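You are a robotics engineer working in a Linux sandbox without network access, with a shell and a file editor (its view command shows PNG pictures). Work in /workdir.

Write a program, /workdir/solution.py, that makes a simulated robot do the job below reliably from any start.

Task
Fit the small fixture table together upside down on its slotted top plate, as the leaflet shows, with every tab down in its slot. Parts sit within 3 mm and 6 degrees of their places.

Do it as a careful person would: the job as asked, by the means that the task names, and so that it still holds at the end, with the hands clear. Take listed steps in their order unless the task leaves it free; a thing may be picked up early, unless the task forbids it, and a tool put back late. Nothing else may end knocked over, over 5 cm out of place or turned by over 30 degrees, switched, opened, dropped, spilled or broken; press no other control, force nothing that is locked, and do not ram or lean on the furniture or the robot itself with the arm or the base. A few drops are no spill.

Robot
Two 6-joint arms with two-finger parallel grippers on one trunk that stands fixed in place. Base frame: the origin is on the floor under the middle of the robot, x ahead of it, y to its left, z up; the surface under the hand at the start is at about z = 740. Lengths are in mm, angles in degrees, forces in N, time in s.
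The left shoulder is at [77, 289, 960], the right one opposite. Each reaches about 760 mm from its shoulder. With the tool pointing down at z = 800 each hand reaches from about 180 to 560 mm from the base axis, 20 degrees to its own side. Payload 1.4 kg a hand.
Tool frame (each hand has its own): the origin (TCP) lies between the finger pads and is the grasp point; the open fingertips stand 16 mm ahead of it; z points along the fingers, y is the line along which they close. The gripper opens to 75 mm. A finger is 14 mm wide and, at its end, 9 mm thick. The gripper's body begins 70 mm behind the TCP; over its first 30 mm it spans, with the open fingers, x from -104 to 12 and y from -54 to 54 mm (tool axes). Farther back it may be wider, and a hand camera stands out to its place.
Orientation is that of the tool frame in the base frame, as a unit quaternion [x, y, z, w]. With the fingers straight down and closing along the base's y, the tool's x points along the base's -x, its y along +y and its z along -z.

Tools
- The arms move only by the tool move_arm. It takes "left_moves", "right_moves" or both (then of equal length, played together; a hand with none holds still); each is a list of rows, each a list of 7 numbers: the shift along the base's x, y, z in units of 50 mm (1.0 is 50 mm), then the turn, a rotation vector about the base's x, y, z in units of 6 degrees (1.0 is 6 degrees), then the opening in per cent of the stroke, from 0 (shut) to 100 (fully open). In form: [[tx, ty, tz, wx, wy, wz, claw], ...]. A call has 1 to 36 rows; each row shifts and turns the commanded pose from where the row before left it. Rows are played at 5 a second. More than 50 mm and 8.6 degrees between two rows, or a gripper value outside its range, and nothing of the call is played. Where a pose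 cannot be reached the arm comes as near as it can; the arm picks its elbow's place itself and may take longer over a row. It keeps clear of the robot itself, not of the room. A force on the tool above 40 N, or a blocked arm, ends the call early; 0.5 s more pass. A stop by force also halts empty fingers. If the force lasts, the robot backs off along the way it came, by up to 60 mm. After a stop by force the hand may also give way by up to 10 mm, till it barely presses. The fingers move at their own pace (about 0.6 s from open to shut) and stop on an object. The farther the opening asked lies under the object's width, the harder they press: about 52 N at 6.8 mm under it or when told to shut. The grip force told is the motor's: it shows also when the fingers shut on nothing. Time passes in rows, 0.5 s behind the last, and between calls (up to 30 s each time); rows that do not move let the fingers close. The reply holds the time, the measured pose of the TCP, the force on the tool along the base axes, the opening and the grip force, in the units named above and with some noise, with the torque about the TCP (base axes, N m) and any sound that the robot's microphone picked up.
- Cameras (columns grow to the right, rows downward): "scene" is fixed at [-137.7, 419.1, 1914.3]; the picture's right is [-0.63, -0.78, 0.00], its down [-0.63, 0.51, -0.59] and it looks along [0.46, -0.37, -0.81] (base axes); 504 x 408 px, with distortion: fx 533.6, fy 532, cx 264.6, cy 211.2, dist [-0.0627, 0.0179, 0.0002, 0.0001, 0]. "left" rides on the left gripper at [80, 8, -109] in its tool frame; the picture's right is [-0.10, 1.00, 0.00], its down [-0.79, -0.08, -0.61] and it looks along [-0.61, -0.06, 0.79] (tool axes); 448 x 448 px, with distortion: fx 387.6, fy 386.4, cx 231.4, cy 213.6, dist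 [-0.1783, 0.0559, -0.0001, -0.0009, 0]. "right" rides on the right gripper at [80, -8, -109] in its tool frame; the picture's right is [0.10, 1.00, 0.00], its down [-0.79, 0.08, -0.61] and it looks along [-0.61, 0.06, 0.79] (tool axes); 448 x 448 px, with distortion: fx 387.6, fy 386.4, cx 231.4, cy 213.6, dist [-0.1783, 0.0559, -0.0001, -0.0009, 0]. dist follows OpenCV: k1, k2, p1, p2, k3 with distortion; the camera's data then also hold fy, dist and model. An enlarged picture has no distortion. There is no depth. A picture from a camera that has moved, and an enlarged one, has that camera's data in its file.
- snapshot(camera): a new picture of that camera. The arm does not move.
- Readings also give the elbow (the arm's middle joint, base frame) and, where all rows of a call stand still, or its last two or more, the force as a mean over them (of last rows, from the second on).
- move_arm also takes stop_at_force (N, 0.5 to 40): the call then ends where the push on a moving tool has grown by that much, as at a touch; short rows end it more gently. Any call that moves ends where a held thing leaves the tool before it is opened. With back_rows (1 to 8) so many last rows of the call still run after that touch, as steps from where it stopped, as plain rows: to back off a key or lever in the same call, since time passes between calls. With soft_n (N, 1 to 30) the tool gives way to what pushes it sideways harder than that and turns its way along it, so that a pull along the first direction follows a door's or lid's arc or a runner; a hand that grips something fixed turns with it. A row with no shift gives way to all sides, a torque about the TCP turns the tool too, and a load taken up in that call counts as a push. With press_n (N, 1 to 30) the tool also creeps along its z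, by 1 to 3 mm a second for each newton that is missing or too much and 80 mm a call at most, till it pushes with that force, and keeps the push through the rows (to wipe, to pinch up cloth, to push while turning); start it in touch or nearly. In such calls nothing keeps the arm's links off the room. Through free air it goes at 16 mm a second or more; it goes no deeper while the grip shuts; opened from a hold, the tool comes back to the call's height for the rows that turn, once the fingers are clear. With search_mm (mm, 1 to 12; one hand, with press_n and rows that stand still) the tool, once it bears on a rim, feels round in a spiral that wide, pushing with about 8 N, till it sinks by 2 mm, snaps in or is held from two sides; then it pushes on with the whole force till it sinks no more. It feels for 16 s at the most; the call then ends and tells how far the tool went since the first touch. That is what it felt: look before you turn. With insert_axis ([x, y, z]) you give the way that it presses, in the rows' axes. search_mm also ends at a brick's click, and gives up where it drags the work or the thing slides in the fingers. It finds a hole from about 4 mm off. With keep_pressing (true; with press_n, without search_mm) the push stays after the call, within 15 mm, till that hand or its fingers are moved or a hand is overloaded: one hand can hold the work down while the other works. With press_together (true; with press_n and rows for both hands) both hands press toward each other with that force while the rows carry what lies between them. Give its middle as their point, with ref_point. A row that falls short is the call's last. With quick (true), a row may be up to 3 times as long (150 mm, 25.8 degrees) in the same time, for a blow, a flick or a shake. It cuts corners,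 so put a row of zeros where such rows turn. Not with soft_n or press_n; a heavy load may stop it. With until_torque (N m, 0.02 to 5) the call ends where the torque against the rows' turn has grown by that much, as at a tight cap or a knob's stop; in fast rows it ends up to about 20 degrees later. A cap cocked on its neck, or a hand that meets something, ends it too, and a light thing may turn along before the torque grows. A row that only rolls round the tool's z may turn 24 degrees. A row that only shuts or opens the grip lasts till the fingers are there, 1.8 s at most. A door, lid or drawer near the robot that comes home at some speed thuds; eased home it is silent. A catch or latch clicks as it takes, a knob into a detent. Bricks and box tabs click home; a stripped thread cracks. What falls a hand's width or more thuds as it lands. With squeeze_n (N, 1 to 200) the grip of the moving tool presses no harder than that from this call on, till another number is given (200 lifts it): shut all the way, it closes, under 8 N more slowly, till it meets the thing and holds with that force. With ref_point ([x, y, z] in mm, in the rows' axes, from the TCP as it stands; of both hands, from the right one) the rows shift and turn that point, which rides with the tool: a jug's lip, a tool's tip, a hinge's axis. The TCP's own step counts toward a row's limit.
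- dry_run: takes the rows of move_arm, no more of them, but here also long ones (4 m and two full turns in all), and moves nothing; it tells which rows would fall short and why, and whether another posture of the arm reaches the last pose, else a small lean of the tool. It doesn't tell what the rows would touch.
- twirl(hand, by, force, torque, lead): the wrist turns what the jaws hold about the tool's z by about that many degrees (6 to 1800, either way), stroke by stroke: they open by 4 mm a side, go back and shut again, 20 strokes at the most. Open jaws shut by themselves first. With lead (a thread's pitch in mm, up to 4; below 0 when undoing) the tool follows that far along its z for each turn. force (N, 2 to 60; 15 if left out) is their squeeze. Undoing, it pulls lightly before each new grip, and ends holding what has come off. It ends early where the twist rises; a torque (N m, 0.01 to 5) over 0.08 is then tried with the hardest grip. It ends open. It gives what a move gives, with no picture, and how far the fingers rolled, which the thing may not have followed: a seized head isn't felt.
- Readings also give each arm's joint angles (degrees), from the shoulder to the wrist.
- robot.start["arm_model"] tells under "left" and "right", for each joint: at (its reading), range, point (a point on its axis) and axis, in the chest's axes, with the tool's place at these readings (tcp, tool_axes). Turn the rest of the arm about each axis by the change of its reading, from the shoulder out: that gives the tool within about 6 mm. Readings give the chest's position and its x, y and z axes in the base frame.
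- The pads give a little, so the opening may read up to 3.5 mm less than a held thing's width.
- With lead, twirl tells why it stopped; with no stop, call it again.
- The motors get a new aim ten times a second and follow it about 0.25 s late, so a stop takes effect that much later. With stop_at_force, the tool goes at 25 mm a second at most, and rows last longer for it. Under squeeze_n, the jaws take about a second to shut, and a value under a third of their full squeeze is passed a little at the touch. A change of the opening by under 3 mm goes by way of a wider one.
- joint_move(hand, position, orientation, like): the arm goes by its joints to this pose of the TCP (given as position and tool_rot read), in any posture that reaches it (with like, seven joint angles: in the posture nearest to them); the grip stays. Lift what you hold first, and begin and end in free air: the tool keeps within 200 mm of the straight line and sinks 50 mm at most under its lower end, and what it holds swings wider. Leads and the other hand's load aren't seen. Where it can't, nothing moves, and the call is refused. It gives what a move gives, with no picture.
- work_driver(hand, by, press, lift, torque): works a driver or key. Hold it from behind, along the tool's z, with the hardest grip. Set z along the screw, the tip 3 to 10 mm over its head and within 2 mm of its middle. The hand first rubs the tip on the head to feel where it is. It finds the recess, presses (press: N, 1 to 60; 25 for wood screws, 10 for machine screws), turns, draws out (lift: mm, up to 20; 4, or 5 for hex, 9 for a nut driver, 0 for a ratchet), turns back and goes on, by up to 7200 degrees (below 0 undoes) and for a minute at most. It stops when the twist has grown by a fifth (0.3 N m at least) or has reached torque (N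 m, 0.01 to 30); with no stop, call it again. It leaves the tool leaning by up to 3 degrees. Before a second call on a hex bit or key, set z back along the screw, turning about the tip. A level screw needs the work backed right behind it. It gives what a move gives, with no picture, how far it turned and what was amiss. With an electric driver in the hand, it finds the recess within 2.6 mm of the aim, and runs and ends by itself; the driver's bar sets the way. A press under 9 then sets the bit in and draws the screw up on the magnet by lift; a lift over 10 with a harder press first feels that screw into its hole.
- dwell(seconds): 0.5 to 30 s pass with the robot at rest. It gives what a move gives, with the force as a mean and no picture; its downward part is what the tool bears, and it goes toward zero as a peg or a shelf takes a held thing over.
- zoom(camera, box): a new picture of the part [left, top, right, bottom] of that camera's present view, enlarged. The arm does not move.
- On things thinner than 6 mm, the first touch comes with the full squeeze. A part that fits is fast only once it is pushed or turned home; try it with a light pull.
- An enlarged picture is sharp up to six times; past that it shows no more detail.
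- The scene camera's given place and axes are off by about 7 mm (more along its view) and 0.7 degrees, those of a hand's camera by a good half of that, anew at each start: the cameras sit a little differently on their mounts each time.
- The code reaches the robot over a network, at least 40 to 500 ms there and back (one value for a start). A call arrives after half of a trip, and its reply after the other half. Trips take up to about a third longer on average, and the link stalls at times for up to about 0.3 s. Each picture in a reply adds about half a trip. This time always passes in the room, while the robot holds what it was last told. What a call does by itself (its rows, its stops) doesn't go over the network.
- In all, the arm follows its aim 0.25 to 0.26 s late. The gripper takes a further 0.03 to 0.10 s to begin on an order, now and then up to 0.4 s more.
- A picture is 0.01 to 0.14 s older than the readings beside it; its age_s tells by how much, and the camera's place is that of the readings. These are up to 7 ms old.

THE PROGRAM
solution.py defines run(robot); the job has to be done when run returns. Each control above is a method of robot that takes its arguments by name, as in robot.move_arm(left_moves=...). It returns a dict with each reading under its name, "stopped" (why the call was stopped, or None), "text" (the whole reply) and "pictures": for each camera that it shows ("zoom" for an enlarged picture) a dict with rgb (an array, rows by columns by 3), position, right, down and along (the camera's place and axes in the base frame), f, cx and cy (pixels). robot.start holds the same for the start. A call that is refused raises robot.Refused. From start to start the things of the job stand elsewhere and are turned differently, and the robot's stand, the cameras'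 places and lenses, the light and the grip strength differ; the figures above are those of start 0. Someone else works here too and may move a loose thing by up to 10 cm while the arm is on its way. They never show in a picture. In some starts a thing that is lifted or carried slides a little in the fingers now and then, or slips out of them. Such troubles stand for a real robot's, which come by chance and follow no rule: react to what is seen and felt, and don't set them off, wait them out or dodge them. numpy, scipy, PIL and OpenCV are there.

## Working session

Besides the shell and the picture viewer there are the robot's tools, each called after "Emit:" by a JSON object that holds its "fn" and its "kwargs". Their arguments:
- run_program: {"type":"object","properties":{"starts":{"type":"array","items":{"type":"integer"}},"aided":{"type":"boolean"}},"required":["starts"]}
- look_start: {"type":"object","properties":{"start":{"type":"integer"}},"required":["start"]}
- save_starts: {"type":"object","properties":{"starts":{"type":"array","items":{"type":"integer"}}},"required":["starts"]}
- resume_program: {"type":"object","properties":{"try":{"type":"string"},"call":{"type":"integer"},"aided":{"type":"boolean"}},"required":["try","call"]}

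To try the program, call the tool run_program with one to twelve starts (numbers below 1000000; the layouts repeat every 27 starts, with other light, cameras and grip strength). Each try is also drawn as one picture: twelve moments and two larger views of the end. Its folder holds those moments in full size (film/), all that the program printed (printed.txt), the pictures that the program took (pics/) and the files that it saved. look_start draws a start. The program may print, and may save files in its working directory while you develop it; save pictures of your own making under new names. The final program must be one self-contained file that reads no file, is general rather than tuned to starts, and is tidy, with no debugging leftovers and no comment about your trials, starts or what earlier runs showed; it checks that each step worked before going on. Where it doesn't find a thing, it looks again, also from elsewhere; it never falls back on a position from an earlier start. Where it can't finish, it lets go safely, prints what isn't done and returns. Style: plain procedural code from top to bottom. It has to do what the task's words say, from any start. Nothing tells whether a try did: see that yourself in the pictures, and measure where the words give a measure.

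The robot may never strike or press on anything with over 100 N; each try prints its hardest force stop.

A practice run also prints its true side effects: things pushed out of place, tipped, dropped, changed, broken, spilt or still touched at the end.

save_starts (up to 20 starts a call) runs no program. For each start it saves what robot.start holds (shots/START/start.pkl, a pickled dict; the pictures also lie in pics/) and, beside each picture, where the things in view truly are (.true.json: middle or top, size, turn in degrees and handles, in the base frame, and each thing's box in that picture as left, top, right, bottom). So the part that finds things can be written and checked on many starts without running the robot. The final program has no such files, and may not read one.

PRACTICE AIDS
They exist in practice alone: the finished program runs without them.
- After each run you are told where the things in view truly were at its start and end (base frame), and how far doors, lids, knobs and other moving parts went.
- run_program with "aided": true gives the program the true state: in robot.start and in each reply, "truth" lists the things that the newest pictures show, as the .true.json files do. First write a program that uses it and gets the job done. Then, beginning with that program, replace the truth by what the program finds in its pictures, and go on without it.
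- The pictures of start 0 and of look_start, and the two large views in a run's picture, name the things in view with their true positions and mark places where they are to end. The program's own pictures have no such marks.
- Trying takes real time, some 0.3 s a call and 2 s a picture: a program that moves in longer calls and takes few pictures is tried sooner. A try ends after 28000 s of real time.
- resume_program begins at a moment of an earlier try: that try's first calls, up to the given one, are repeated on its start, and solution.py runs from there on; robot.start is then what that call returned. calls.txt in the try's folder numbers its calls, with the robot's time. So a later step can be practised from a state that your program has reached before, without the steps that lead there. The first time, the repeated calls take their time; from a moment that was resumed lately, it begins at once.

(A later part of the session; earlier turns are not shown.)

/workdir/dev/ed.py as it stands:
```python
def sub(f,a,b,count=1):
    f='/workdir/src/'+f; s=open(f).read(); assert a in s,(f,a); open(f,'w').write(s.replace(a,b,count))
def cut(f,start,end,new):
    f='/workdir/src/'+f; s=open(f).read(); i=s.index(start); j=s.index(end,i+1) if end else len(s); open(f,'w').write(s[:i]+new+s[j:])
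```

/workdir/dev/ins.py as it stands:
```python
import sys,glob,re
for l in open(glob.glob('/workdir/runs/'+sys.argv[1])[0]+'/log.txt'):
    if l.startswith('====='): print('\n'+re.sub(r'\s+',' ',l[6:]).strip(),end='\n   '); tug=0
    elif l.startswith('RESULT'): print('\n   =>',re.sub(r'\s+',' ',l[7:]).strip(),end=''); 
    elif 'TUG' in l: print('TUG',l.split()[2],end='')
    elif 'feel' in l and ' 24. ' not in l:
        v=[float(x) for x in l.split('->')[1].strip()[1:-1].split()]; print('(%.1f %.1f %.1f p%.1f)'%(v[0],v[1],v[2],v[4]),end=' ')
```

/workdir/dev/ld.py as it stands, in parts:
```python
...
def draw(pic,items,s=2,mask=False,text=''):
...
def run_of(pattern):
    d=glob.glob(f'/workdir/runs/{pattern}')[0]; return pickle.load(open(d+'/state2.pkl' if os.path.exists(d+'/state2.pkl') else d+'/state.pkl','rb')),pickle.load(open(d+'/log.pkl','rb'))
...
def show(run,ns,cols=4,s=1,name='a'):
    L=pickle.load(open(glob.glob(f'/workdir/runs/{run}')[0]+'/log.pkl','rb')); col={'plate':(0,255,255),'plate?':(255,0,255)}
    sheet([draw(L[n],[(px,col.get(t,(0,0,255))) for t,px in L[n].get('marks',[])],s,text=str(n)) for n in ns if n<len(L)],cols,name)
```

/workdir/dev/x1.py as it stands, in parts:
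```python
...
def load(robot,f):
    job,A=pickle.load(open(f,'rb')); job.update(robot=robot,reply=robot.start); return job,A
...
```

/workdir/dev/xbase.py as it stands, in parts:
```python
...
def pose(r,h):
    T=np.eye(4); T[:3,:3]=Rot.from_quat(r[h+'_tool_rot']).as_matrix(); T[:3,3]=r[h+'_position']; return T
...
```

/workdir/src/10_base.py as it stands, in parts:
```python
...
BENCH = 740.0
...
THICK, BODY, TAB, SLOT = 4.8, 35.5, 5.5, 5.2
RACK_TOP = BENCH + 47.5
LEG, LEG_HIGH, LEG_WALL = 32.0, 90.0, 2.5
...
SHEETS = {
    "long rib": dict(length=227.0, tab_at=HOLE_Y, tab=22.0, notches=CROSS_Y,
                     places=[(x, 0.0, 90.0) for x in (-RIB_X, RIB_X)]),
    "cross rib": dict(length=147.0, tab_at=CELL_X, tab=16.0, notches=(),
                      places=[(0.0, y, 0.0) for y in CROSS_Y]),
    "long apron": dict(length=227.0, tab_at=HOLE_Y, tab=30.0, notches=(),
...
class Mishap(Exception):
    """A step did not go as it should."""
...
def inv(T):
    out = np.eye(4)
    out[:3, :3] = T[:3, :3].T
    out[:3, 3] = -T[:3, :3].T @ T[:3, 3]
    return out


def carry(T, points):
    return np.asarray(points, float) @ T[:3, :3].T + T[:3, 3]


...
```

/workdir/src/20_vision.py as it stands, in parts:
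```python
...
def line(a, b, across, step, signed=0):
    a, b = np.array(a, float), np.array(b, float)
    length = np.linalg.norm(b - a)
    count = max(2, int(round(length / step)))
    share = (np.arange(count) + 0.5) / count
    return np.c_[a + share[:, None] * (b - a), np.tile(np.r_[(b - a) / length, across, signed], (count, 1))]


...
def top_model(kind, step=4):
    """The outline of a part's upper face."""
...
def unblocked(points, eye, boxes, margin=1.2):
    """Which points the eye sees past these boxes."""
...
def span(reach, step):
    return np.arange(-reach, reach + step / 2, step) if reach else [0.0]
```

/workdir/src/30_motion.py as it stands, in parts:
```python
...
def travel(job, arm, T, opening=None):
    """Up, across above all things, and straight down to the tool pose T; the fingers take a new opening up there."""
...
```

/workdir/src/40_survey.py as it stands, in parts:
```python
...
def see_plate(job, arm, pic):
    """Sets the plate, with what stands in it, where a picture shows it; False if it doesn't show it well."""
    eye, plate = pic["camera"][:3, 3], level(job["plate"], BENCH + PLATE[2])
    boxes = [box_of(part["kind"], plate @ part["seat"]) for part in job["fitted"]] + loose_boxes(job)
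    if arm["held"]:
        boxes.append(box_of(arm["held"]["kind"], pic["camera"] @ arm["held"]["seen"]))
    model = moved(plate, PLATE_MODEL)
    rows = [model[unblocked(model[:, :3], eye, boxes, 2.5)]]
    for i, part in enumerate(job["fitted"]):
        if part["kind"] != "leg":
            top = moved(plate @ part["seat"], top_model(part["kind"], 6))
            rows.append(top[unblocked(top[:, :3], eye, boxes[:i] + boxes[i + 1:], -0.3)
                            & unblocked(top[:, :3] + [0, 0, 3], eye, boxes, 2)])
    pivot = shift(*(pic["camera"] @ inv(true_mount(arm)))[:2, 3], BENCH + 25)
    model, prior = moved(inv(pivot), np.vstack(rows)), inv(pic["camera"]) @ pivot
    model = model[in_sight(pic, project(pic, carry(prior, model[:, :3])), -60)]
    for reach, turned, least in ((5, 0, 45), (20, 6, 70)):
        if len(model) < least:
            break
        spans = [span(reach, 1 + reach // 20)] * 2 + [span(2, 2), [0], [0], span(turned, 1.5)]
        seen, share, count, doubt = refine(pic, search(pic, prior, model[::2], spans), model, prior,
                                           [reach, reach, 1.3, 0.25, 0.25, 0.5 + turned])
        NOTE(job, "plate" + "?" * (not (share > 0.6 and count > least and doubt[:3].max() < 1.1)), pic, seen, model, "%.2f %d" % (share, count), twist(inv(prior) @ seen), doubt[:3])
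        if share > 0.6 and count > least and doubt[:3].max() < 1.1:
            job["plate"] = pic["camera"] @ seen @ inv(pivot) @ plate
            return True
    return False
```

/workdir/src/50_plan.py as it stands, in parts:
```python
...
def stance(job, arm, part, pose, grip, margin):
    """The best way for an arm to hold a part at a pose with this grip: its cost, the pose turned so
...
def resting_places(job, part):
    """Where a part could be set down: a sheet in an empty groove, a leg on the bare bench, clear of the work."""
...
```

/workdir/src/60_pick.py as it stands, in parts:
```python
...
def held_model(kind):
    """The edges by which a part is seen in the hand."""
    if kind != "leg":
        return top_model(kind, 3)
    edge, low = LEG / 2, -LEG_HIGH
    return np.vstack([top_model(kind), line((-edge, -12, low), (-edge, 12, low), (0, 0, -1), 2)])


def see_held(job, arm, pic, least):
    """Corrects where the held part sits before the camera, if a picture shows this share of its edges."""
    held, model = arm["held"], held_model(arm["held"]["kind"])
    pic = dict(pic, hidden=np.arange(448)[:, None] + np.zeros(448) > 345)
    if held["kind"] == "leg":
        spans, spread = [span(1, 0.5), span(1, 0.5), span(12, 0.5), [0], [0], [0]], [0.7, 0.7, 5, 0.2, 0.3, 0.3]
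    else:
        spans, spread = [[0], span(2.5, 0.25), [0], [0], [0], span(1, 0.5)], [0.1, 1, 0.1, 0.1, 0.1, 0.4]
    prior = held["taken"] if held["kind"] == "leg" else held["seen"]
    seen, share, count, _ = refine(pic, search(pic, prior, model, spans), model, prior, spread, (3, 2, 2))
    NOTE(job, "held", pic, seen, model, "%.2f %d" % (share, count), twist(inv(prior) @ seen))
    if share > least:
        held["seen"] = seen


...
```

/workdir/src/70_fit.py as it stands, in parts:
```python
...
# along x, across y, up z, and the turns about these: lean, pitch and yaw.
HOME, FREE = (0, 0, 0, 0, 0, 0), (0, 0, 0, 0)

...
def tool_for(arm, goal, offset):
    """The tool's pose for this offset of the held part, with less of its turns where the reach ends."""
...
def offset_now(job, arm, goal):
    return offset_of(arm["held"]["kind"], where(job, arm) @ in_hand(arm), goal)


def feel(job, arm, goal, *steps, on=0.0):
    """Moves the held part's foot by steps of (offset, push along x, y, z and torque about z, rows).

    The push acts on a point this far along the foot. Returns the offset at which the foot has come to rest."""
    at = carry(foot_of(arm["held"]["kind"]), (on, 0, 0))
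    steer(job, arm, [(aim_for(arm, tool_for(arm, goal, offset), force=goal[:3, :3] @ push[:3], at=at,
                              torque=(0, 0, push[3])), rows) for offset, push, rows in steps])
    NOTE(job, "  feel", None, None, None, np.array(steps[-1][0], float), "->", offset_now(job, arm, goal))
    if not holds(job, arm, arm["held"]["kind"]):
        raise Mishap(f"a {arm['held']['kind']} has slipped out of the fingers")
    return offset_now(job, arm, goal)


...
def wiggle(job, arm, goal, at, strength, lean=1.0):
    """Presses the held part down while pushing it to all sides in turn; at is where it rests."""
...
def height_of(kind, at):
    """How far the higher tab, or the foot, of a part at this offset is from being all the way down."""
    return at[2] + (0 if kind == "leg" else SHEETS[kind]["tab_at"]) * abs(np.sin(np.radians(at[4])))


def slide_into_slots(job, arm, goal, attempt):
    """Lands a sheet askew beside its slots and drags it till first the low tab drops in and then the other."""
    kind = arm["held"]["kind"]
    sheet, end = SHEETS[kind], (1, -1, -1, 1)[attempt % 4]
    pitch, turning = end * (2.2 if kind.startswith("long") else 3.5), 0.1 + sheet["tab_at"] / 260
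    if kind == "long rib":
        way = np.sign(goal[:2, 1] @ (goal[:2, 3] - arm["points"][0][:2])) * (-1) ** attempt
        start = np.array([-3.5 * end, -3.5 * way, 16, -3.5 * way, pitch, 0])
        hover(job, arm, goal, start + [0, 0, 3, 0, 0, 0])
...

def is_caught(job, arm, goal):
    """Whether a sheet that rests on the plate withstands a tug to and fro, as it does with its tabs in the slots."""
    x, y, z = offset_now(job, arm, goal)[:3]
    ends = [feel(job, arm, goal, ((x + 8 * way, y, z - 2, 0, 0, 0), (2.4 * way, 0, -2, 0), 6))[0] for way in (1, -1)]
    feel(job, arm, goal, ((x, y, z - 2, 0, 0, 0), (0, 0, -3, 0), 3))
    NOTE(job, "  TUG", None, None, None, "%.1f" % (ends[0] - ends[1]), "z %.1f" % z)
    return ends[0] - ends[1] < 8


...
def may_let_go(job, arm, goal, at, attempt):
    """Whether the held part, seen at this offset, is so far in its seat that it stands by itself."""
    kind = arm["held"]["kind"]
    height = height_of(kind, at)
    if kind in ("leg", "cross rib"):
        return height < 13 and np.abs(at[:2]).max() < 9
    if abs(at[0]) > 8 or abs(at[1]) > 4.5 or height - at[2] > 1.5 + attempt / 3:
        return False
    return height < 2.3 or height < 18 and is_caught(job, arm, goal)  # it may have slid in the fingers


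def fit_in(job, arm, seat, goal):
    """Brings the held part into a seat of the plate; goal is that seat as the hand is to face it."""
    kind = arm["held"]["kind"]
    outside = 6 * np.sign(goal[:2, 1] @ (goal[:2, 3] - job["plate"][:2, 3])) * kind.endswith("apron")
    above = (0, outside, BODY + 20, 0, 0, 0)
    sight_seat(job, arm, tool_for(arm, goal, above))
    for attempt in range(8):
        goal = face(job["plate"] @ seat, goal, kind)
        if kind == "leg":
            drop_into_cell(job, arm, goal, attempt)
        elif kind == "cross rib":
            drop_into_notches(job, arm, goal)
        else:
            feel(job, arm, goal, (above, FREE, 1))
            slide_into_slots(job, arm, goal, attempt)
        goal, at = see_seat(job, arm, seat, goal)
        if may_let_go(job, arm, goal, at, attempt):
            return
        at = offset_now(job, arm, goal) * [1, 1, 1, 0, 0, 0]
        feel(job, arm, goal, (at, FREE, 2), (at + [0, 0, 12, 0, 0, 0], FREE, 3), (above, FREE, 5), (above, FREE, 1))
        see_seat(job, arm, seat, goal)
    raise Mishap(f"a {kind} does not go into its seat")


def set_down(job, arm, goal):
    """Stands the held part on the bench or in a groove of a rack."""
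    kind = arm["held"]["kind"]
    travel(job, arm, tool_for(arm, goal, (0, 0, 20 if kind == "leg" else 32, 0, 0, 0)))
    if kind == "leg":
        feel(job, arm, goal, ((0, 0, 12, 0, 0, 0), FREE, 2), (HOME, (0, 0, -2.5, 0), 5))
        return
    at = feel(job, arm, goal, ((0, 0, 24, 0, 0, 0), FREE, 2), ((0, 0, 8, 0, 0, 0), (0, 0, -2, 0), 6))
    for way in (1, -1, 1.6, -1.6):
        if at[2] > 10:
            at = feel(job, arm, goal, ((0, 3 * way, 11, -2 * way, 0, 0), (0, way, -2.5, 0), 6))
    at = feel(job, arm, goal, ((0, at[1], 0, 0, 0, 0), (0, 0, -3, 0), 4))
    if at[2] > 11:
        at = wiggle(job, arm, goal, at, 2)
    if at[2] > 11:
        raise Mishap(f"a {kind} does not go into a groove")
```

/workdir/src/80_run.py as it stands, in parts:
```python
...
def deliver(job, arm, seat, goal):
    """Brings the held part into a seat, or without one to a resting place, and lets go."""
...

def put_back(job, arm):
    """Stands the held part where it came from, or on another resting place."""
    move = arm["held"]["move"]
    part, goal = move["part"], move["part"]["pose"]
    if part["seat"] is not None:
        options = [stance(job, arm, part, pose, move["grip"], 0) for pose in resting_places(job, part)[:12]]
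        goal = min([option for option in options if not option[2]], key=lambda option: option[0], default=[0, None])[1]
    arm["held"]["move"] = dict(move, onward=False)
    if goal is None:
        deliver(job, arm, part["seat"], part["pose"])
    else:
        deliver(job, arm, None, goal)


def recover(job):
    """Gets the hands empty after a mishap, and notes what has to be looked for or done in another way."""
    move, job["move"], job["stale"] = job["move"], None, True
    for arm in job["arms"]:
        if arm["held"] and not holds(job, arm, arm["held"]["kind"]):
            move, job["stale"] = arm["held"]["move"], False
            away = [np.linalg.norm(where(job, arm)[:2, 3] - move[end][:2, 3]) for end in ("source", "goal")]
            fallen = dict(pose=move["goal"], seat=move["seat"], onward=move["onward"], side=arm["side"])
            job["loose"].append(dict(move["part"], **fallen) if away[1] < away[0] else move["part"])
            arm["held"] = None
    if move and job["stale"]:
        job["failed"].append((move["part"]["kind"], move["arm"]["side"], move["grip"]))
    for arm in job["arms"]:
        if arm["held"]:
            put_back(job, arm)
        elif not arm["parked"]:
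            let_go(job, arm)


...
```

```bash
cd /workdir; python dev/ins.py '042*'
```

```text
0 new [ 0. -0. -0. -0. 0. 0.] [-0. 0. 0. -0. 0. -0.]
   (-6.0 -5.5 23.2 p2.7) (-7.6 2.8 6.3 p3.3) (3.1 3.3 3.1 p2.4) (0.8 0.7 -1.0 p0.2) (2.0 2.4 -1.4 p-0.0) (-1.4 0.1 -2.3 p0.1) (3.2 1.7 0.2 p-0.2) (-3.1 -0.8 -1.2 p-0.1) (-1.5 -0.1 -1.6 p-0.1) TUG 6.3
   => new [-1.4 0.1 -2.3 0.4 0.1 -0.1] True 20 s
0 out [ 0. -0. -0. -0. 0. 0.] [-0. 0. 0. -0. 0. -0.]
   (-5.7 -5.7 20.5 p2.9) (-6.4 2.7 6.9 p2.7) (3.0 1.2 4.8 p2.2) (0.7 1.1 -0.6 p0.2) (1.6 2.4 -1.3 p-0.1) (-0.5 0.8 -2.2 p-0.1) (3.5 2.0 -0.5 p-0.3) (-2.9 -0.7 -2.0 p-0.0) (0.6 1.0 -1.6 p-0.2) TUG 6.5
   => out [-0.5 0.8 -2.2 0.6 -0.1 0. ] True 20 s
1 new [-0.6 -0. 0.7 -0. 0.4 -0. ] [ 0.1 -0.9 0.4 0.1 0. 0.2]
   (7.1 -5.8 21.9 p-3.4) (0.8 2.7 3.8 p-2.4) (-3.7 0.7 3.3 p-2.3) (-2.1 0.4 0.8 p-0.5) (0.7 3.2 -0.9 p-0.0) (-1.5 1.1 -1.0 p-0.0) (3.6 2.2 -0.2 p-0.7) (-2.4 -0.9 -0.3 p-0.5) (0.9 0.9 -1.1 p-0.5) TUG 6.0
   => new [-0.5 0.3 -1.3 1. -0.5 -0.1] True 18 s
1 out [-0.6 -0. 0.7 -0. 0.4 -0. ] [ 0.1 -0.9 0.4 0.1 0. 0.2]
   (7.2 -6.3 22.2 p-3.3) (1.1 2.6 4.0 p-2.4) (-4.1 -0.7 3.3 p-2.3) (-1.5 0.9 1.1 p-1.0) (0.6 3.1 -1.0 p-0.3) (-1.0 1.4 -1.2 p-0.2) (4.0 1.9 0.5 p-0.9) (-2.2 -1.1 0.2 p-0.8) (1.0 1.1 -1.1 p-0.8) TUG 6.2
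   => out [-0. 0.6 -1.5 0.9 -0.7 0.2] True 18 s
2 new [-1.8 0. 3.1 -0. -1.4 -0. ] [0.6 0.1 0.5 0.3 0. 0.1]
   (5.4 -7.6 22.4 p-3.4) (0.8 1.8 2.9 p-2.5) (-3.9 -0.6 1.2 p-2.3) (-0.0 0.9 2.3 p-2.1) (0.0 2.9 0.8 p-1.5) (-2.8 -1.3 0.2 p-1.2) (-0.4 1.1 0.4 p-1.2) (3.5 2.0 -0.5 p-0.3) (-3.2 -0.8 -1.4 p-0.3) (-0.5 0.4 -1.3 p-0.1) TUG 6.6
   => new [ 1. 1.5 -2.2 1.2 0.2 0.2] True 20 s
2 out [-1.8 0. 3.1 -0. -1.4 -0. ] [0.6 0.1 0.5 0.3 0. 0.1]
   (5.6 -6.9 22.6 p-3.4) (0.6 1.5 3.1 p-2.3) (-4.4 -1.3 1.1 p-2.1) (-0.4 0.7 1.5 p-1.9) (0.3 2.0 1.2 p-1.5) (-3.1 -1.3 0.0 p-1.1) (-0.3 0.9 0.1 p-1.2) (3.4 1.9 -0.2 p-0.2) (-3.0 -1.1 -1.1 p-0.2) (-0.6 0.2 -1.6 p-0.2) TUG 6.4
   => out [ 1.1 1.3 -2.5 1. 0.1 0.1] True 20 s
3 new [-0.3 0. -1.7 -0. 0.2 0. ] [-0.5 -1.1 -0.3 0.4 -0. 0.5]
   (-8.1 -5.1 18.3 p2.1) (-9.2 3.6 4.9 p3.0) (3.1 3.7 1.6 p2.1) (-0.6 1.4 -3.0 p0.4) (1.7 2.9 -2.5 p-0.0) (-1.3 1.2 -3.8 p0.0) (3.2 1.9 -0.3 p-0.6) (-2.8 -0.9 -0.8 p-0.5) (-1.1 0.1 -1.2 p-0.5) TUG 6.0
   => new [-1.5 0.4 -2.4 1.6 -0.1 0.2] True 20 s
3 out [-0.3 0. -1.7 -0. 0.2 0. ] [-0.5 -1.1 -0.3 0.4 -0. 0.5]
   (-7.5 -7.0 21.7 p1.9) (-8.4 3.2 6.0 p2.8) (2.9 2.3 2.5 p2.4) (0.3 1.8 -2.8 p-0.0) (2.0 3.1 -2.4 p-0.4) (-0.9 1.0 -3.0 p-0.2) (3.5 2.0 0.1 p-0.7) (-2.7 -0.8 -1.5 p-0.6) (-0.8 0.2 -1.2 p-0.7) TUG 6.3
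   => out [-1. 0.2 -1.6 1.5 -0.4 0.2] True 20 s
4 new [-3.4 0. 1.6 -0. 0.1 0. ] [ 0.1 1. 1.2 0.1 -0. -0.3]
   (-9.2 -6.7 19.7 p2.9) (-9.2 1.7 7.0 p3.0) (0.3 2.7 4.7 p2.2) (-1.8 0.1 0.3 p0.1) (-1.2 1.3 -0.8 p-0.4) (-3.3 -0.6 -1.0 p-0.3) (3.8 2.3 -0.6 p-0.7) (-2.9 -0.7 -1.6 p-0.4) (-0.4 0.1 -1.6 p-0.4) TUG 6.7
   => new [ 0.2 0.5 -1.3 0.7 -0.4 -0.3] True 19 s
4 out [-3.4 0. 1.6 -0. 0.1 0. ] [ 0.1 1. 1.2 0.1 -0. -0.3]
   (-8.4 -7.4 21.7 p2.8) (-8.9 2.2 6.6 p3.2) (-0.2 0.7 5.7 p2.3) (-1.6 0.2 0.2 p0.1) (-1.4 1.6 -1.4 p-0.2) (-2.0 0.1 -1.2 p-0.2) (3.7 2.3 -0.4 p-0.7) (-2.4 -0.8 -0.5 p-0.6) (0.6 0.9 -1.0 p-0.5) TUG 6.1
   => out [ 1.5 1.2 -1.6 0.6 -0.4 -0.2] True 20 s
5 new [ 1.2 -0. -0.3 -0. 0.5 -0. ] [-1.1 -2.4 0.6 0. 0. -0. ]
   (5.2 -7.2 21.7 p-3.2) (3.4 4.1 3.9 p-2.6) (-1.0 2.4 2.9 p-2.5) (0.8 2.0 0.3 p-1.0) (2.4 3.9 -1.9 p0.0) (0.3 2.1 -2.1 p0.1) (3.5 2.2 -0.3 p-0.8) (-2.7 -0.8 -1.0 p-0.8) (-1.1 0.1 -1.3 p-0.7) TUG 6.2
   => new [-1.6 -0.3 -1.3 1. -0.4 0.2] True 17 s
5 out [ 1.2 -0. -0.3 -0. 0.5 -0. ] [-1.1 -2.4 0.6 0. 0. -0. ]
   (4.7 -6.5 21.3 p-3.4) (3.2 3.9 3.2 p-2.6) (-1.4 1.1 2.2 p-2.6) (0.6 1.8 0.6 p-1.4) (2.8 4.4 -1.1 p-0.2) (0.4 2.6 -2.4 p-0.2) (4.0 1.9 0.3 p-1.1) (-2.8 -1.1 -0.7 p-0.8) (-0.4 0.3 -0.6 p-1.0) TUG 6.7
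   => out [-1.5 0.2 -1.6 1. -0.8 0.2] True 18 s
6 new [-1.3 0. -0.1 -0. -0.7 0. ] [ 0.2 0.4 -0.1 -0.3 0. -0. ]
   (5.1 -6.6 22.4 p-3.1) (4.5 2.1 12.3 p-3.8) (-4.5 1.0 4.4 p-2.6) (-0.1 0.9 -0.7 p-2.0) (0.7 2.4 -0.7 p-1.5) (-0.4 1.2 -1.9 p-1.3) (4.0 2.2 -0.0 p-1.1) (-2.5 -0.8 -1.1 p-0.8) (0.4 1.1 -1.2 p-0.9) TUG 6.6
   => new [ 0.7 1.4 -2. 0.6 -0.6 0.1] True 17 s
6 out [-1.3 0. -0.1 -0. -0.7 0. ] [ 0.2 0.4 -0.1 -0.3 0. -0. ]
   (4.4 -7.6 22.2 p-3.1) (3.9 2.2 11.6 p-3.6) (-17.7 -6.7 5.5 p-1.9) 
   => out [-16.6 -6.4 5.5 2.5 -1.2 -1.1] False 8 s
```

```bash
cd /workdir; cat > /tmp/e.py <<'E'
exec(open('/workdir/dev/ed.py').read())
cut('70_fit.py','def slide_into_slots','def is_caught','''def slide_in(job, arm, goal, attempt, rim=TAB):
    """Lands a sheet on the corner of a tab, on a rim this high, and drags it till that tab drops in and then the other.

    Returns how far the sheet has sunk below the rim."""
    kind, slots = arm["held"]["kind"], rim == TAB
    sheet, end = SHEETS[kind], (1, -1, -1, 1)[attempt % 4]
    pitch, corner = end * (3.2 if kind.startswith("long") else 3.8), end * (sheet["tab_at"] + sheet["tab"] / 2)
    raised = corner * np.sin(np.radians(pitch))
    x, up = -slots * end * (5 if kind == "short apron" and attempt % 2 == 0 else 7), np.eye(6)[2]
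    if slots and kind.endswith("apron"):  # the ends of the ribs guide it
        way = np.sign(goal[:2, 1] @ (goal[:2, 3] - job["plate"][:2, 3]))
        start, side = np.array([x, 0, rim + raised, -2.5 * way, pitch, 0]), -1.5 * way
        feel(job, arm, goal, (start + [0, 7 * way, 13, 0, 0, 0], FREE, 5))
        at = landed = feel(job, arm, goal, (start + 11 * up, (0, side, 0), 4), (start, (0, side, 0), 3),
                           (start, (0, side, -4), 3), on=corner / 2)
        side = 0.8 * way if attempt % 3 == 2 else side
    else:
        way = np.sign(goal[:2, 1] @ (goal[:2, 3] - arm["points"][0][:2])) * (-1) ** attempt
        start, side = np.array([x, -(5 if slots else 7) * way, rim + raised, -3 * way, pitch, 0]), 0.8 * way
        feel(job, arm, goal, (start + 10 * up, FREE, 5))
        landed = feel(job, arm, goal, (start + 10 * up, FREE, 1), (start, FREE, 3), (start, (0, 0, -3), 3), on=corner)
        at = feel(job, arm, goal, ((x, 2 * way, landed[2], start[3], pitch, 0), (0, 2.2 * way, -4), 12), on=corner)
    if slots and at[2] < 26 and abs(at[1]) < 7:
        at = feel(job, arm, goal, ((2 * end, 0, at[2] - 1, start[3], pitch, 0), (3.6 * end, side, -4), 12), on=0.7 * corner)
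    if at[2] > rim + 20 or abs(at[1]) > (7 if slots else 11):
        return 0.0
    y = 0 if slots else at[1] - 2 * way
    at = feel(job, arm, goal, ((0, y, at[2] - 2, 0, 0.3 * pitch, 0), (0, 0, -4), 3))
    for push in (-2 * way, 2 * way):
        if height_of(kind, at) > 2 or push == -2 * way:
            flat = (0, y, at[2] - 2, 0, 0, 0)
            at = feel(job, arm, goal, (flat, (0, 0, -4), 2), (flat, (0, push, -4), 5), on=-0.8 * corner)
    at = feel(job, arm, goal, ((0, y, at[2] - 2 if slots else 0, 0, 0, 0), (0, 0, -5), 4))
    if slots and height_of(kind, at) > 2.5 and abs(at[1]) < 4:
        at = wiggle(job, arm, goal, at, 2.6, 1.5)
    return landed[2] - raised - at[2]


''')
sub('70_fit.py','''            feel(job, arm, goal, (above, FREE, 1))
            slide_into_slots(job, arm, goal, attempt)''','''            slide_in(job, arm, goal, attempt)''')
sub('70_fit.py','''    return height < 2.3 or height < 18 and is_caught(job, arm, goal)  # it may have slid in the fingers''','''    return height < 18 and is_caught(job, arm, goal)  # it may have slid in the fingers''')
cut('70_fit.py','def set_down',None,'''def set_down(job, arm, goal):
    """Stands the held part on the bench or in a groove of a rack."""
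    kind, above = arm["held"]["kind"], (0, 0, 36, 0, 0, 0)
    if kind == "leg":
        travel(job, arm, tool_for(arm, goal, (0, 0, 20, 0, 0, 0)))
        feel(job, arm, goal, ((0, 0, 12, 0, 0, 0), FREE, 2), (HOME, (0, 0, -2.5), 5))
        return
    travel(job, arm, tool_for(arm, goal, above))
    for attempt in range(4):
        if slide_in(job, arm, goal, attempt, GROOVE) > GROOVE / 2:
            return
        lift_out(job, arm, goal, above)
    job["grooves"] = [groove for groove in job["grooves"] if abs(carry(inv(groove), goal[:3, 3])[1]) > 15]
    raise Mishap(f"a {kind} does not go into a groove")
''')
sub('70_fit.py','''        at = offset_now(job, arm, goal) * [1, 1, 1, 0, 0, 0]
        feel(job, arm, goal, (at, FREE, 2), (at + [0, 0, 12, 0, 0, 0], FREE, 3), (above, FREE, 5), (above, FREE, 1))
''','''        lift_out(job, arm, goal, above)
''')
sub('70_fit.py','''def fit_in(''','''def lift_out(job, arm, goal, above):
    at = offset_now(job, arm, goal) * [1, 1, 1, 0, 0, 0]
    feel(job, arm, goal, (at, FREE, 2), (at + [0, 0, 12, 0, 0, 0], FREE, 3), (above, FREE, 5), (above, FREE, 1))


def fit_in(''')
# pushes: the torque is optional
sub('70_fit.py','HOME, FREE = (0, 0, 0, 0, 0, 0), (0, 0, 0, 0)','HOME, FREE = (0, 0, 0, 0, 0, 0), (0, 0, 0)')
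sub('70_fit.py','torque=(0, 0, push[3]))','torque=(0, 0, sum(push[3:])))')
sub('70_fit.py','(offset, push along x, y, z and torque about z, rows)','(offset, push along x, y, z and, if any, torque about z, rows)')
import re
f='/workdir/src/70_fit.py'; s=open(f).read()
s=re.sub(r'\(([^()]*?, [^()]*?, -[^(),]*?), 0\), (\d+)\)',lambda m: m.group(0) if m.group(1).count(',')!=2 else '(%s), %s)'%(m.group(1),m.group(2)),s)
open(f,'w').write(s)
sub('10_base.py','RACK_TOP = BENCH + 47.5','RACK_TOP, GROOVE = BENCH + 47.5, 13.5  # the upper edge of a sheet in its rack, and how deep it stands in it')
# in hand
sub('60_pick.py','''    if kind != "leg":
        return top_model(kind, 3)
''','''    if kind != "leg":
        end = -SHEETS[kind]["length"] / 2
        return np.vstack([top_model(kind, 3)] + [line((end, s * THICK / 2, -30), (end, s * THICK / 2, -5), (0, -s, 0), 1) for s in (-1, 1)])
''')
sub('60_pick.py','[[0], span(2.5, 0.25), [0], [0], [0], span(1, 0.5)], [0.1, 1, 0.1, 0.1, 0.1, 0.4]','[[0], span(1.5, 0.25), [0], [0], [0], span(0.5, 0.25)], [0.1, 0.7, 0.1, 0.1, 0.1, 0.2]')
sub('60_pick.py','''    prior = held["taken"] if held["kind"] == "leg" else held["seen"]
''','''    prior = held["taken"]
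''')
sub('40_survey.py','''            rows.append(top[unblocked(top[:, :3], eye, boxes[:i] + boxes[i + 1:], -0.3)
                            & unblocked(top[:, :3] + [0, 0, 3], eye, boxes, 2)])''','''            steep = eye[2] - top[:, 2] > 0.14 * np.linalg.norm(eye - top[:, :3], axis=1)
            rows.append(top[steep & unblocked(top[:, :3], eye, boxes[:i] + boxes[i + 1:], -0.3)
                            & unblocked(top[:, :3] + [0, 0, 3], eye, boxes, 2)])''')
cut('80_run.py','def put_back','def recover','''def put_back(job, arm):
    """Stands the held part on a resting place: a leg where it came from, if that is one, else on the handiest."""
    move = arm["held"]["move"]
    part, goal = move["part"], move["part"]["pose"]
    if part["kind"] != "leg" or part["seat"] is not None:
        places = sorted(resting_places(job, part), key=lambda pose: np.linalg.norm(pose[:3, 3] - goal[:3, 3]))
        options = [stance(job, arm, part, pose, move["grip"], 0) for pose in places[:12]]
        goal = min([option for option in options if not option[2]], key=lambda option: option[0], default=[0, None])[1]
    arm["held"]["move"] = dict(move, onward=False)
    if goal is None:
        deliver(job, arm, move["seat"], move["goal"])
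    else:
        deliver(job, arm, None, goal)


''')
E
python /tmp/e.py; grep -n "feel(\|steps.append" src/70_fit.py | cut -c1-190; python -c "
exec(open('dev/ld.py').read())
show('039_start113',[44,45,46,47,52,53,80,82],4,1)"
```

```text
31:def feel(job, arm, goal, *steps, on=0.0):
46:    feel(job, arm, goal, (offset, FREE, 3), (offset, FREE, 1))
56:        steps.append((offset, (strength * c, strength * s, -1.5 - strength, 0.08 * strength * slow), 1))
57:    return feel(job, arm, goal, *steps, (steps[-1][0][:3] + (0, 0, 0), (0, 0, -2 - strength), 2))
77:        feel(job, arm, goal, (start + [0, 7 * way, 13, 0, 0, 0], FREE, 5))
78:        at = landed = feel(job, arm, goal, (start + 11 * up, (0, side, 0), 4), (start, (0, side, 0), 3),
84:        feel(job, arm, goal, (start + 10 * up, FREE, 5))
85:        landed = feel(job, arm, goal, (start + 10 * up, FREE, 1), (start, FREE, 3), (start, (0, 0, -3), 3), on=corner)
86:        at = feel(job, arm, goal, ((x, 2 * way, landed[2], start[3], pitch, 0), (0, 2.2 * way, -4), 12), on=corner)
88:        at = feel(job, arm, goal, ((2 * end, 0, at[2] - 1, start[3], pitch, 0), (3.6 * end, side, -4), 12), on=0.7 * corner)
92:    at = feel(job, arm, goal, ((0, y, at[2] - 2, 0, 0.3 * pitch, 0), (0, 0, -4), 3))
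96:            at = feel(job, arm, goal, (flat, (0, 0, -4), 2), (flat, (0, push, -4), 5), on=-0.8 * corner)
97:    at = feel(job, arm, goal, ((0, y, at[2] - 2 if slots else 0, 0, 0, 0), (0, 0, -5), 4))
106:    ends = [feel(job, arm, goal, ((x + 8 * way, y, z - 2, 0, 0, 0), (2.4 * way, 0, -2), 6))[0] for way in (1, -1)]
107:    feel(job, arm, goal, ((x, y, z - 2, 0, 0, 0), (0, 0, -3), 3))
116:        at = feel(job, arm, goal, ((0, 2 * way, height - 2, 0, 0, 0), (0, strength * way, -1.5), 7))
133:    feel(job, arm, goal, (HOME, (0, 0, -5), 3))
139:    at = feel(job, arm, goal, ((0, 0, BODY + 6, 0, 0, 0), FREE, 1), ((0, 0, BODY - 6, 0, 0, 0), (0, 0, -2.5), 6))
148:    feel(job, arm, goal, (start, FREE, 1), (start - [0, 0, 11, 0, 0, 0], (0, 0, -2.5), 5))
150:    feel(job, arm, goal, (corner, (1.2 * x, 1.2 * y, -3), 7))
151:    sink(job, arm, goal, feel(job, arm, goal, (corner * [0.5, 0.5, 0.8, 0, 0, 0], (x, y, -3), 5)))
197:    feel(job, arm, goal, (at, FREE, 2), (at + [0, 0, 12, 0, 0, 0], FREE, 3), (above, FREE, 5), (above, FREE, 1))
227:        feel(job, arm, goal, ((0, 0, 12, 0, 0, 0), FREE, 2), (HOME, (0, 0, -2.5), 5))
```

View /workdir/view/a.png

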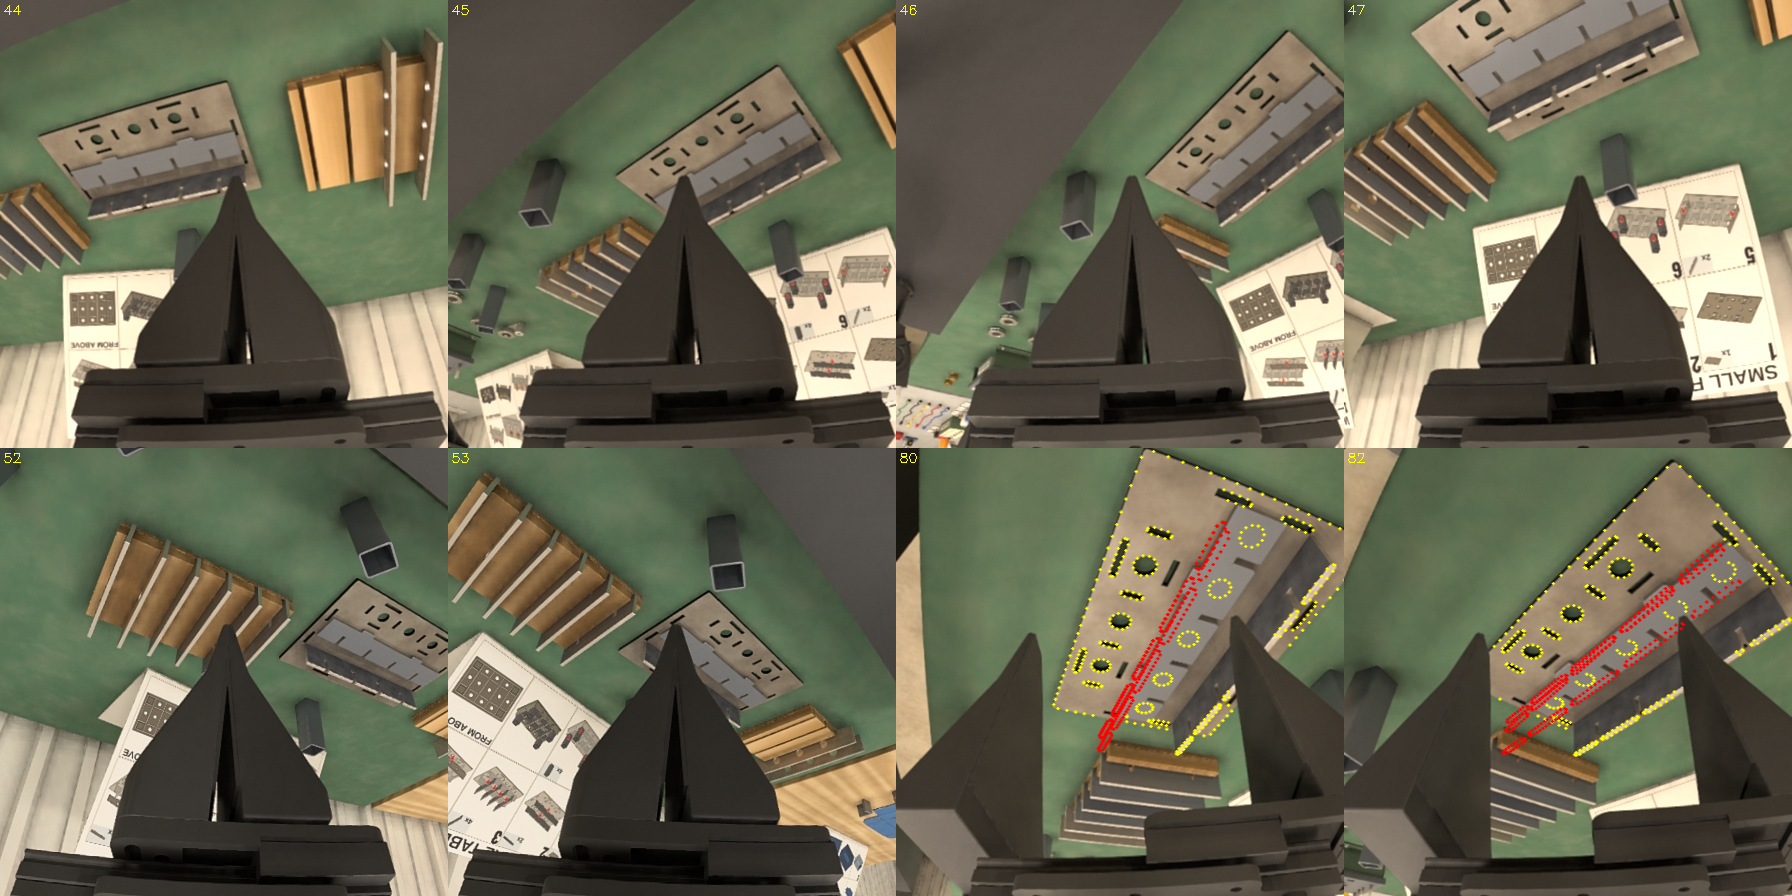

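```bash
cd /workdir; for f in runs/0[23]*/log.txt; do if grep -q -E "slipped|left the tool" $f; then echo "== $f"; grep -B4 -m1 -E "slipped|left the tool" $f | cut -c1-120 | grep -E "MISHAP|held|feel" | tail -2;  grep -B40 -m1 -E "slipped|left the tool" $f | grep MOVE | tail -1 | cut -c1-80; fi; done; cat runs/03[029]*/log.txt | awk '$2=="seat"{printf "%.1f\n",$4}' | sort | uniq -c; grep -H " seat #[0-9]* 0\.[67]" runs/03[029]*/log.txt | cut -c1-120
```

```text
== runs/027_start0/log.txt
 209.7 held #34 0.84 101 [-0.  -0.1 -0.  -0.   0.  -0.1]
MISHAP the left arm was stopped: stopped in row 10 (left hand): the held thing left the tool; the commanded pose is now 
 196.5 MOVE  long rib left (20, 0.0) [519.7 242.7] [463.1  -5.4] seat 
== runs/027_start3/log.txt
 149.8 held #29 0.73 85 [ 0.  -0.2  0.1 -0.  -0.   0.1]
MISHAP the left arm was stopped: stopped in row 10 (left hand): the held thing left the tool; the commanded pose is now 
 115.1 MOVE  long rib left (20, 0.0) [455.6 358.5] [480.5 110.6] seat 
== runs/027_start9/log.txt
 210.6 held #34 0.87 103 [ 0.   0.2  0.  -0.   0.  -0.2]
MISHAP the left arm was stopped: stopped in row 9 (left hand): the held thing left the tool; the commanded pose is now t
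 195.9 MOVE  long rib left (20, 0.0) [506.6 312.5] [458.1  64.4] seat 
== runs/029_start3/log.txt
 204.9 held #34 0.72 84 [-0.  -0.1 -0.   0.   0.  -0.1]
 208.2 MISHAP  the left arm was stopped: stopped in row 11 (left hand): the held thing left the tool; the commanded pose
 190.8 MOVE  long rib left (20, 0.0) [455.2 312.1] [404.2 111.9] seat 
== runs/029_start9/log.txt
1325.2 held #179 0.96 101 [2.9 0.2 0.8 0.1 0.7 0. ]
1328.6 MISHAP  the right arm was stopped: stopped in row 9 (right hand): the held thing left the tool; the commanded pos
1287.6 MOVE  leg right (42, 0.0) [ 402.8 -188.7] [439.2 159.6] seat 
== runs/032_start11/log.txt
 444.2 held #50 0.41 41 [-0.   0.5  0.  -0.  -0.   0.4]
 447.6 MISHAP  the right arm was stopped: stopped in row 9 (right hand): the held thing left the tool; the commanded pos
 428.6 MOVE  cross rib right (20, 0.0) [ 489.  -115.8] [426.9  94.8] seat 
== runs/032_start17/log.txt
 344.1 held #54 0.72 72 [ 0.   0.1 -0.  -0.  -0.  -0. ]
 347.3 MISHAP  the right arm was stopped: stopped in row 12 (right hand): the held thing left the tool; the commanded po
 333.3 MOVE  cross rib right (20, 0.0) [ 487.5 -257. ] [438.4  77.7] seat 
== runs/032_start26/log.txt
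 375.4 held #50 0.61 61 [ 0.  -0.1 -0.  -0.   0.   0. ]
 378.2 MISHAP  the right arm was stopped: stopped in row 10 (right hand): the held thing left the tool; the commanded po
 357.0 MOVE  cross rib right (28, 0.0) [548.5 -62.8] [491.2  42.5] seat onward
== runs/039_start113/log.txt
 293.9   feel  [-3.5  3.5 19.   3.5  2.2  0. ] -> [ 0.9 17.6 28.8  6.2  0.8  0.4]
 293.9 MISHAP  a long rib has slipped out of the fingers
== runs/039_start130/log.txt
 150.0 held #29 0.68 81 [-0.  -0.4 -0.  -0.  -0.  -0.1]
 153.0 MISHAP  the left arm was stopped: stopped in row 10 (left hand): the held thing left the tool; the commanded pose
 116.2 MOVE  long rib left (20, 0.0) [499.  357.2] [446.1 109.1] seat 
     35 0.0
      2 0.1
      2 0.2
      4 0.3
      3 0.4
      5 0.5
     17 0.6
      9 0.7
     13 0.8
     57 0.9
    621 1.0
runs/030_start12/log.txt: 883.9 seat #107 0.66 66 [-0.3 -0.1 -1.7 -0.  -0.2  0. ]
runs/030_start12/log.txt: 883.9 seat #107 0.61 45 [-0.1 -0.1 -1.  -0.   0.3  0. ]
runs/030_start22/log.txt:1358.1 seat #153 0.65 45 [ 0.1  0.1 -1.4  0.   0.1  0. ]
runs/030_start22/log.txt:1358.1 seat #153 0.62 58 [ 0.2  0.1 -1.4  0.  -0.   0. ]
runs/030_start22/log.txt:1358.1 seat #153 0.66 63 [-0.3  0.2 -0.4  0.   0.   0. ]
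runs/030_start22/log.txt:1361.7 seat #154 0.75 72 [ 0.1  0.3 -0.2 -0.   0.  -0. ]
runs/030_start7/log.txt: 895.6 seat #113 0.66 65 [ 0.4  0.1 -1.3  0.  -0.1  0. ]
runs/032_start11/log.txt:1105.3 seat #116 0.64 64 [-0.4  0.1 -1.3  0.  -0.2 -0. ]
runs/032_start21/log.txt: 777.6 seat #106 0.75 30 [-0.   0.  -2.4 -0.  -0.  -0. ]
runs/032_start23/log.txt: 887.6 seat #103 0.65 65 [-0.4 -0.1 -1.5 -0.   0.   0. ]
runs/032_start23/log.txt: 887.6 seat #103 0.65 49 [-0.1 -0.1 -0.8 -0.   0.4  0. ]
runs/032_start26/log.txt: 889.3 seat #105 0.77 74 [-0.1 -0.2 -0.9  0.1 -0.  -0. ]
runs/032_start26/log.txt:1083.5 seat #128 0.63 54 [-0.2 -0.1 -1.2 -0.   0.3 -0. ]
runs/032_start26/log.txt:1083.5 seat #128 0.76 51 [-0.2 -0.2 -1.  -0.  -0.7  0. ]
runs/032_start26/log.txt:1083.5 seat #128 0.73 11 [ 0.1 -0.1 -1.   0.  -0.   0. ]
runs/032_start26/log.txt:1083.5 seat #128 0.73 11 [ 0.1 -0.1 -1.   0.  -0.   0. ]
runs/039_start110/log.txt: 832.3 seat #102 0.64 64 [ 0.4 -0.1 -1.4 -0.   0.2  0. ]
runs/039_start117/log.txt:1043.3 seat #118 0.62 62 [ 0.4 -0.1 -1.1 -0.   0.1  0. ]
runs/039_start124/log.txt: 825.0 seat #108 0.79 38 [ 0.2 -0.2 -1.3  0.   0.  -0. ]
runs/039_start130/log.txt: 927.3 seat #112 0.63 63 [ 0.3 -0.1 -1.2 -0.   0.   0. ]
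runs/039_start134/log.txt: 919.6 seat #116 0.63 56 [-0.2 -0.1 -1.2 -0.   0.1  0. ]
runs/039_start134/log.txt: 922.6 seat #117 0.76 73 [-0.   0.  -1.2  0.   0.   0. ]
runs/039_start134/log.txt: 926.6 seat #118 0.61 41 [-0.1 -0.2 -1.3 -0.  -0.  -0. ]
runs/039_start14/log.txt:1150.8 seat #135 0.63 63 [-0.4 -0.1 -1.4 -0.   0.  -0. ]
runs/039_start14/log.txt:1150.8 seat #135 0.72 58 [-0.2 -0.1 -0.8 -0.   0.4  0. ]
```

```bash
cd /workdir; python -c "
exec(open('dev/ld.py').read())
ims=[]
for r in sorted(glob.glob('runs/039_*')):
    L=pickle.load(open(r+'/log.pkl','rb')); ims.append(draw(L[2],[],0.8,text=r[9:]))
sheet(ims,4)
job,L=run_of('039_start113')
for a in job['arms']: print(a['range'].T, a['points'], a['at'])
"
```

```text
[[-148.  -88.    2.  -88.    2. -118.]
 [ 173.  118.  175.   88.  178.  118.]] [[  60.1  299.9  919.2]
 [  77.5  290.   960.1]
 [ 128.9  260.6 1217.4]
 [ 346.5  136.4 1246.3]
 [ 380.6  117.  1172.1]
 [ 346.1  136.5 1137. ]] [29.72 12.97 84.21 83.06 89.75 29.69]
[[-148.  -88.    2.  -88.    2. -118.]
 [ 173.  118.  175.   88.  178.  118.]] [[  60.1 -300.1  919.2]
 [  77.3 -310.4  960.1]
 [  96.  -321.7 1223.2]
 [ 310.8 -450.7 1251.8]
 [ 344.8 -471.1 1177.9]
 [ 310.7 -451.4 1142.5]] [-31.     4.76  92.48  82.66  91.09 -31.1 ]
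```

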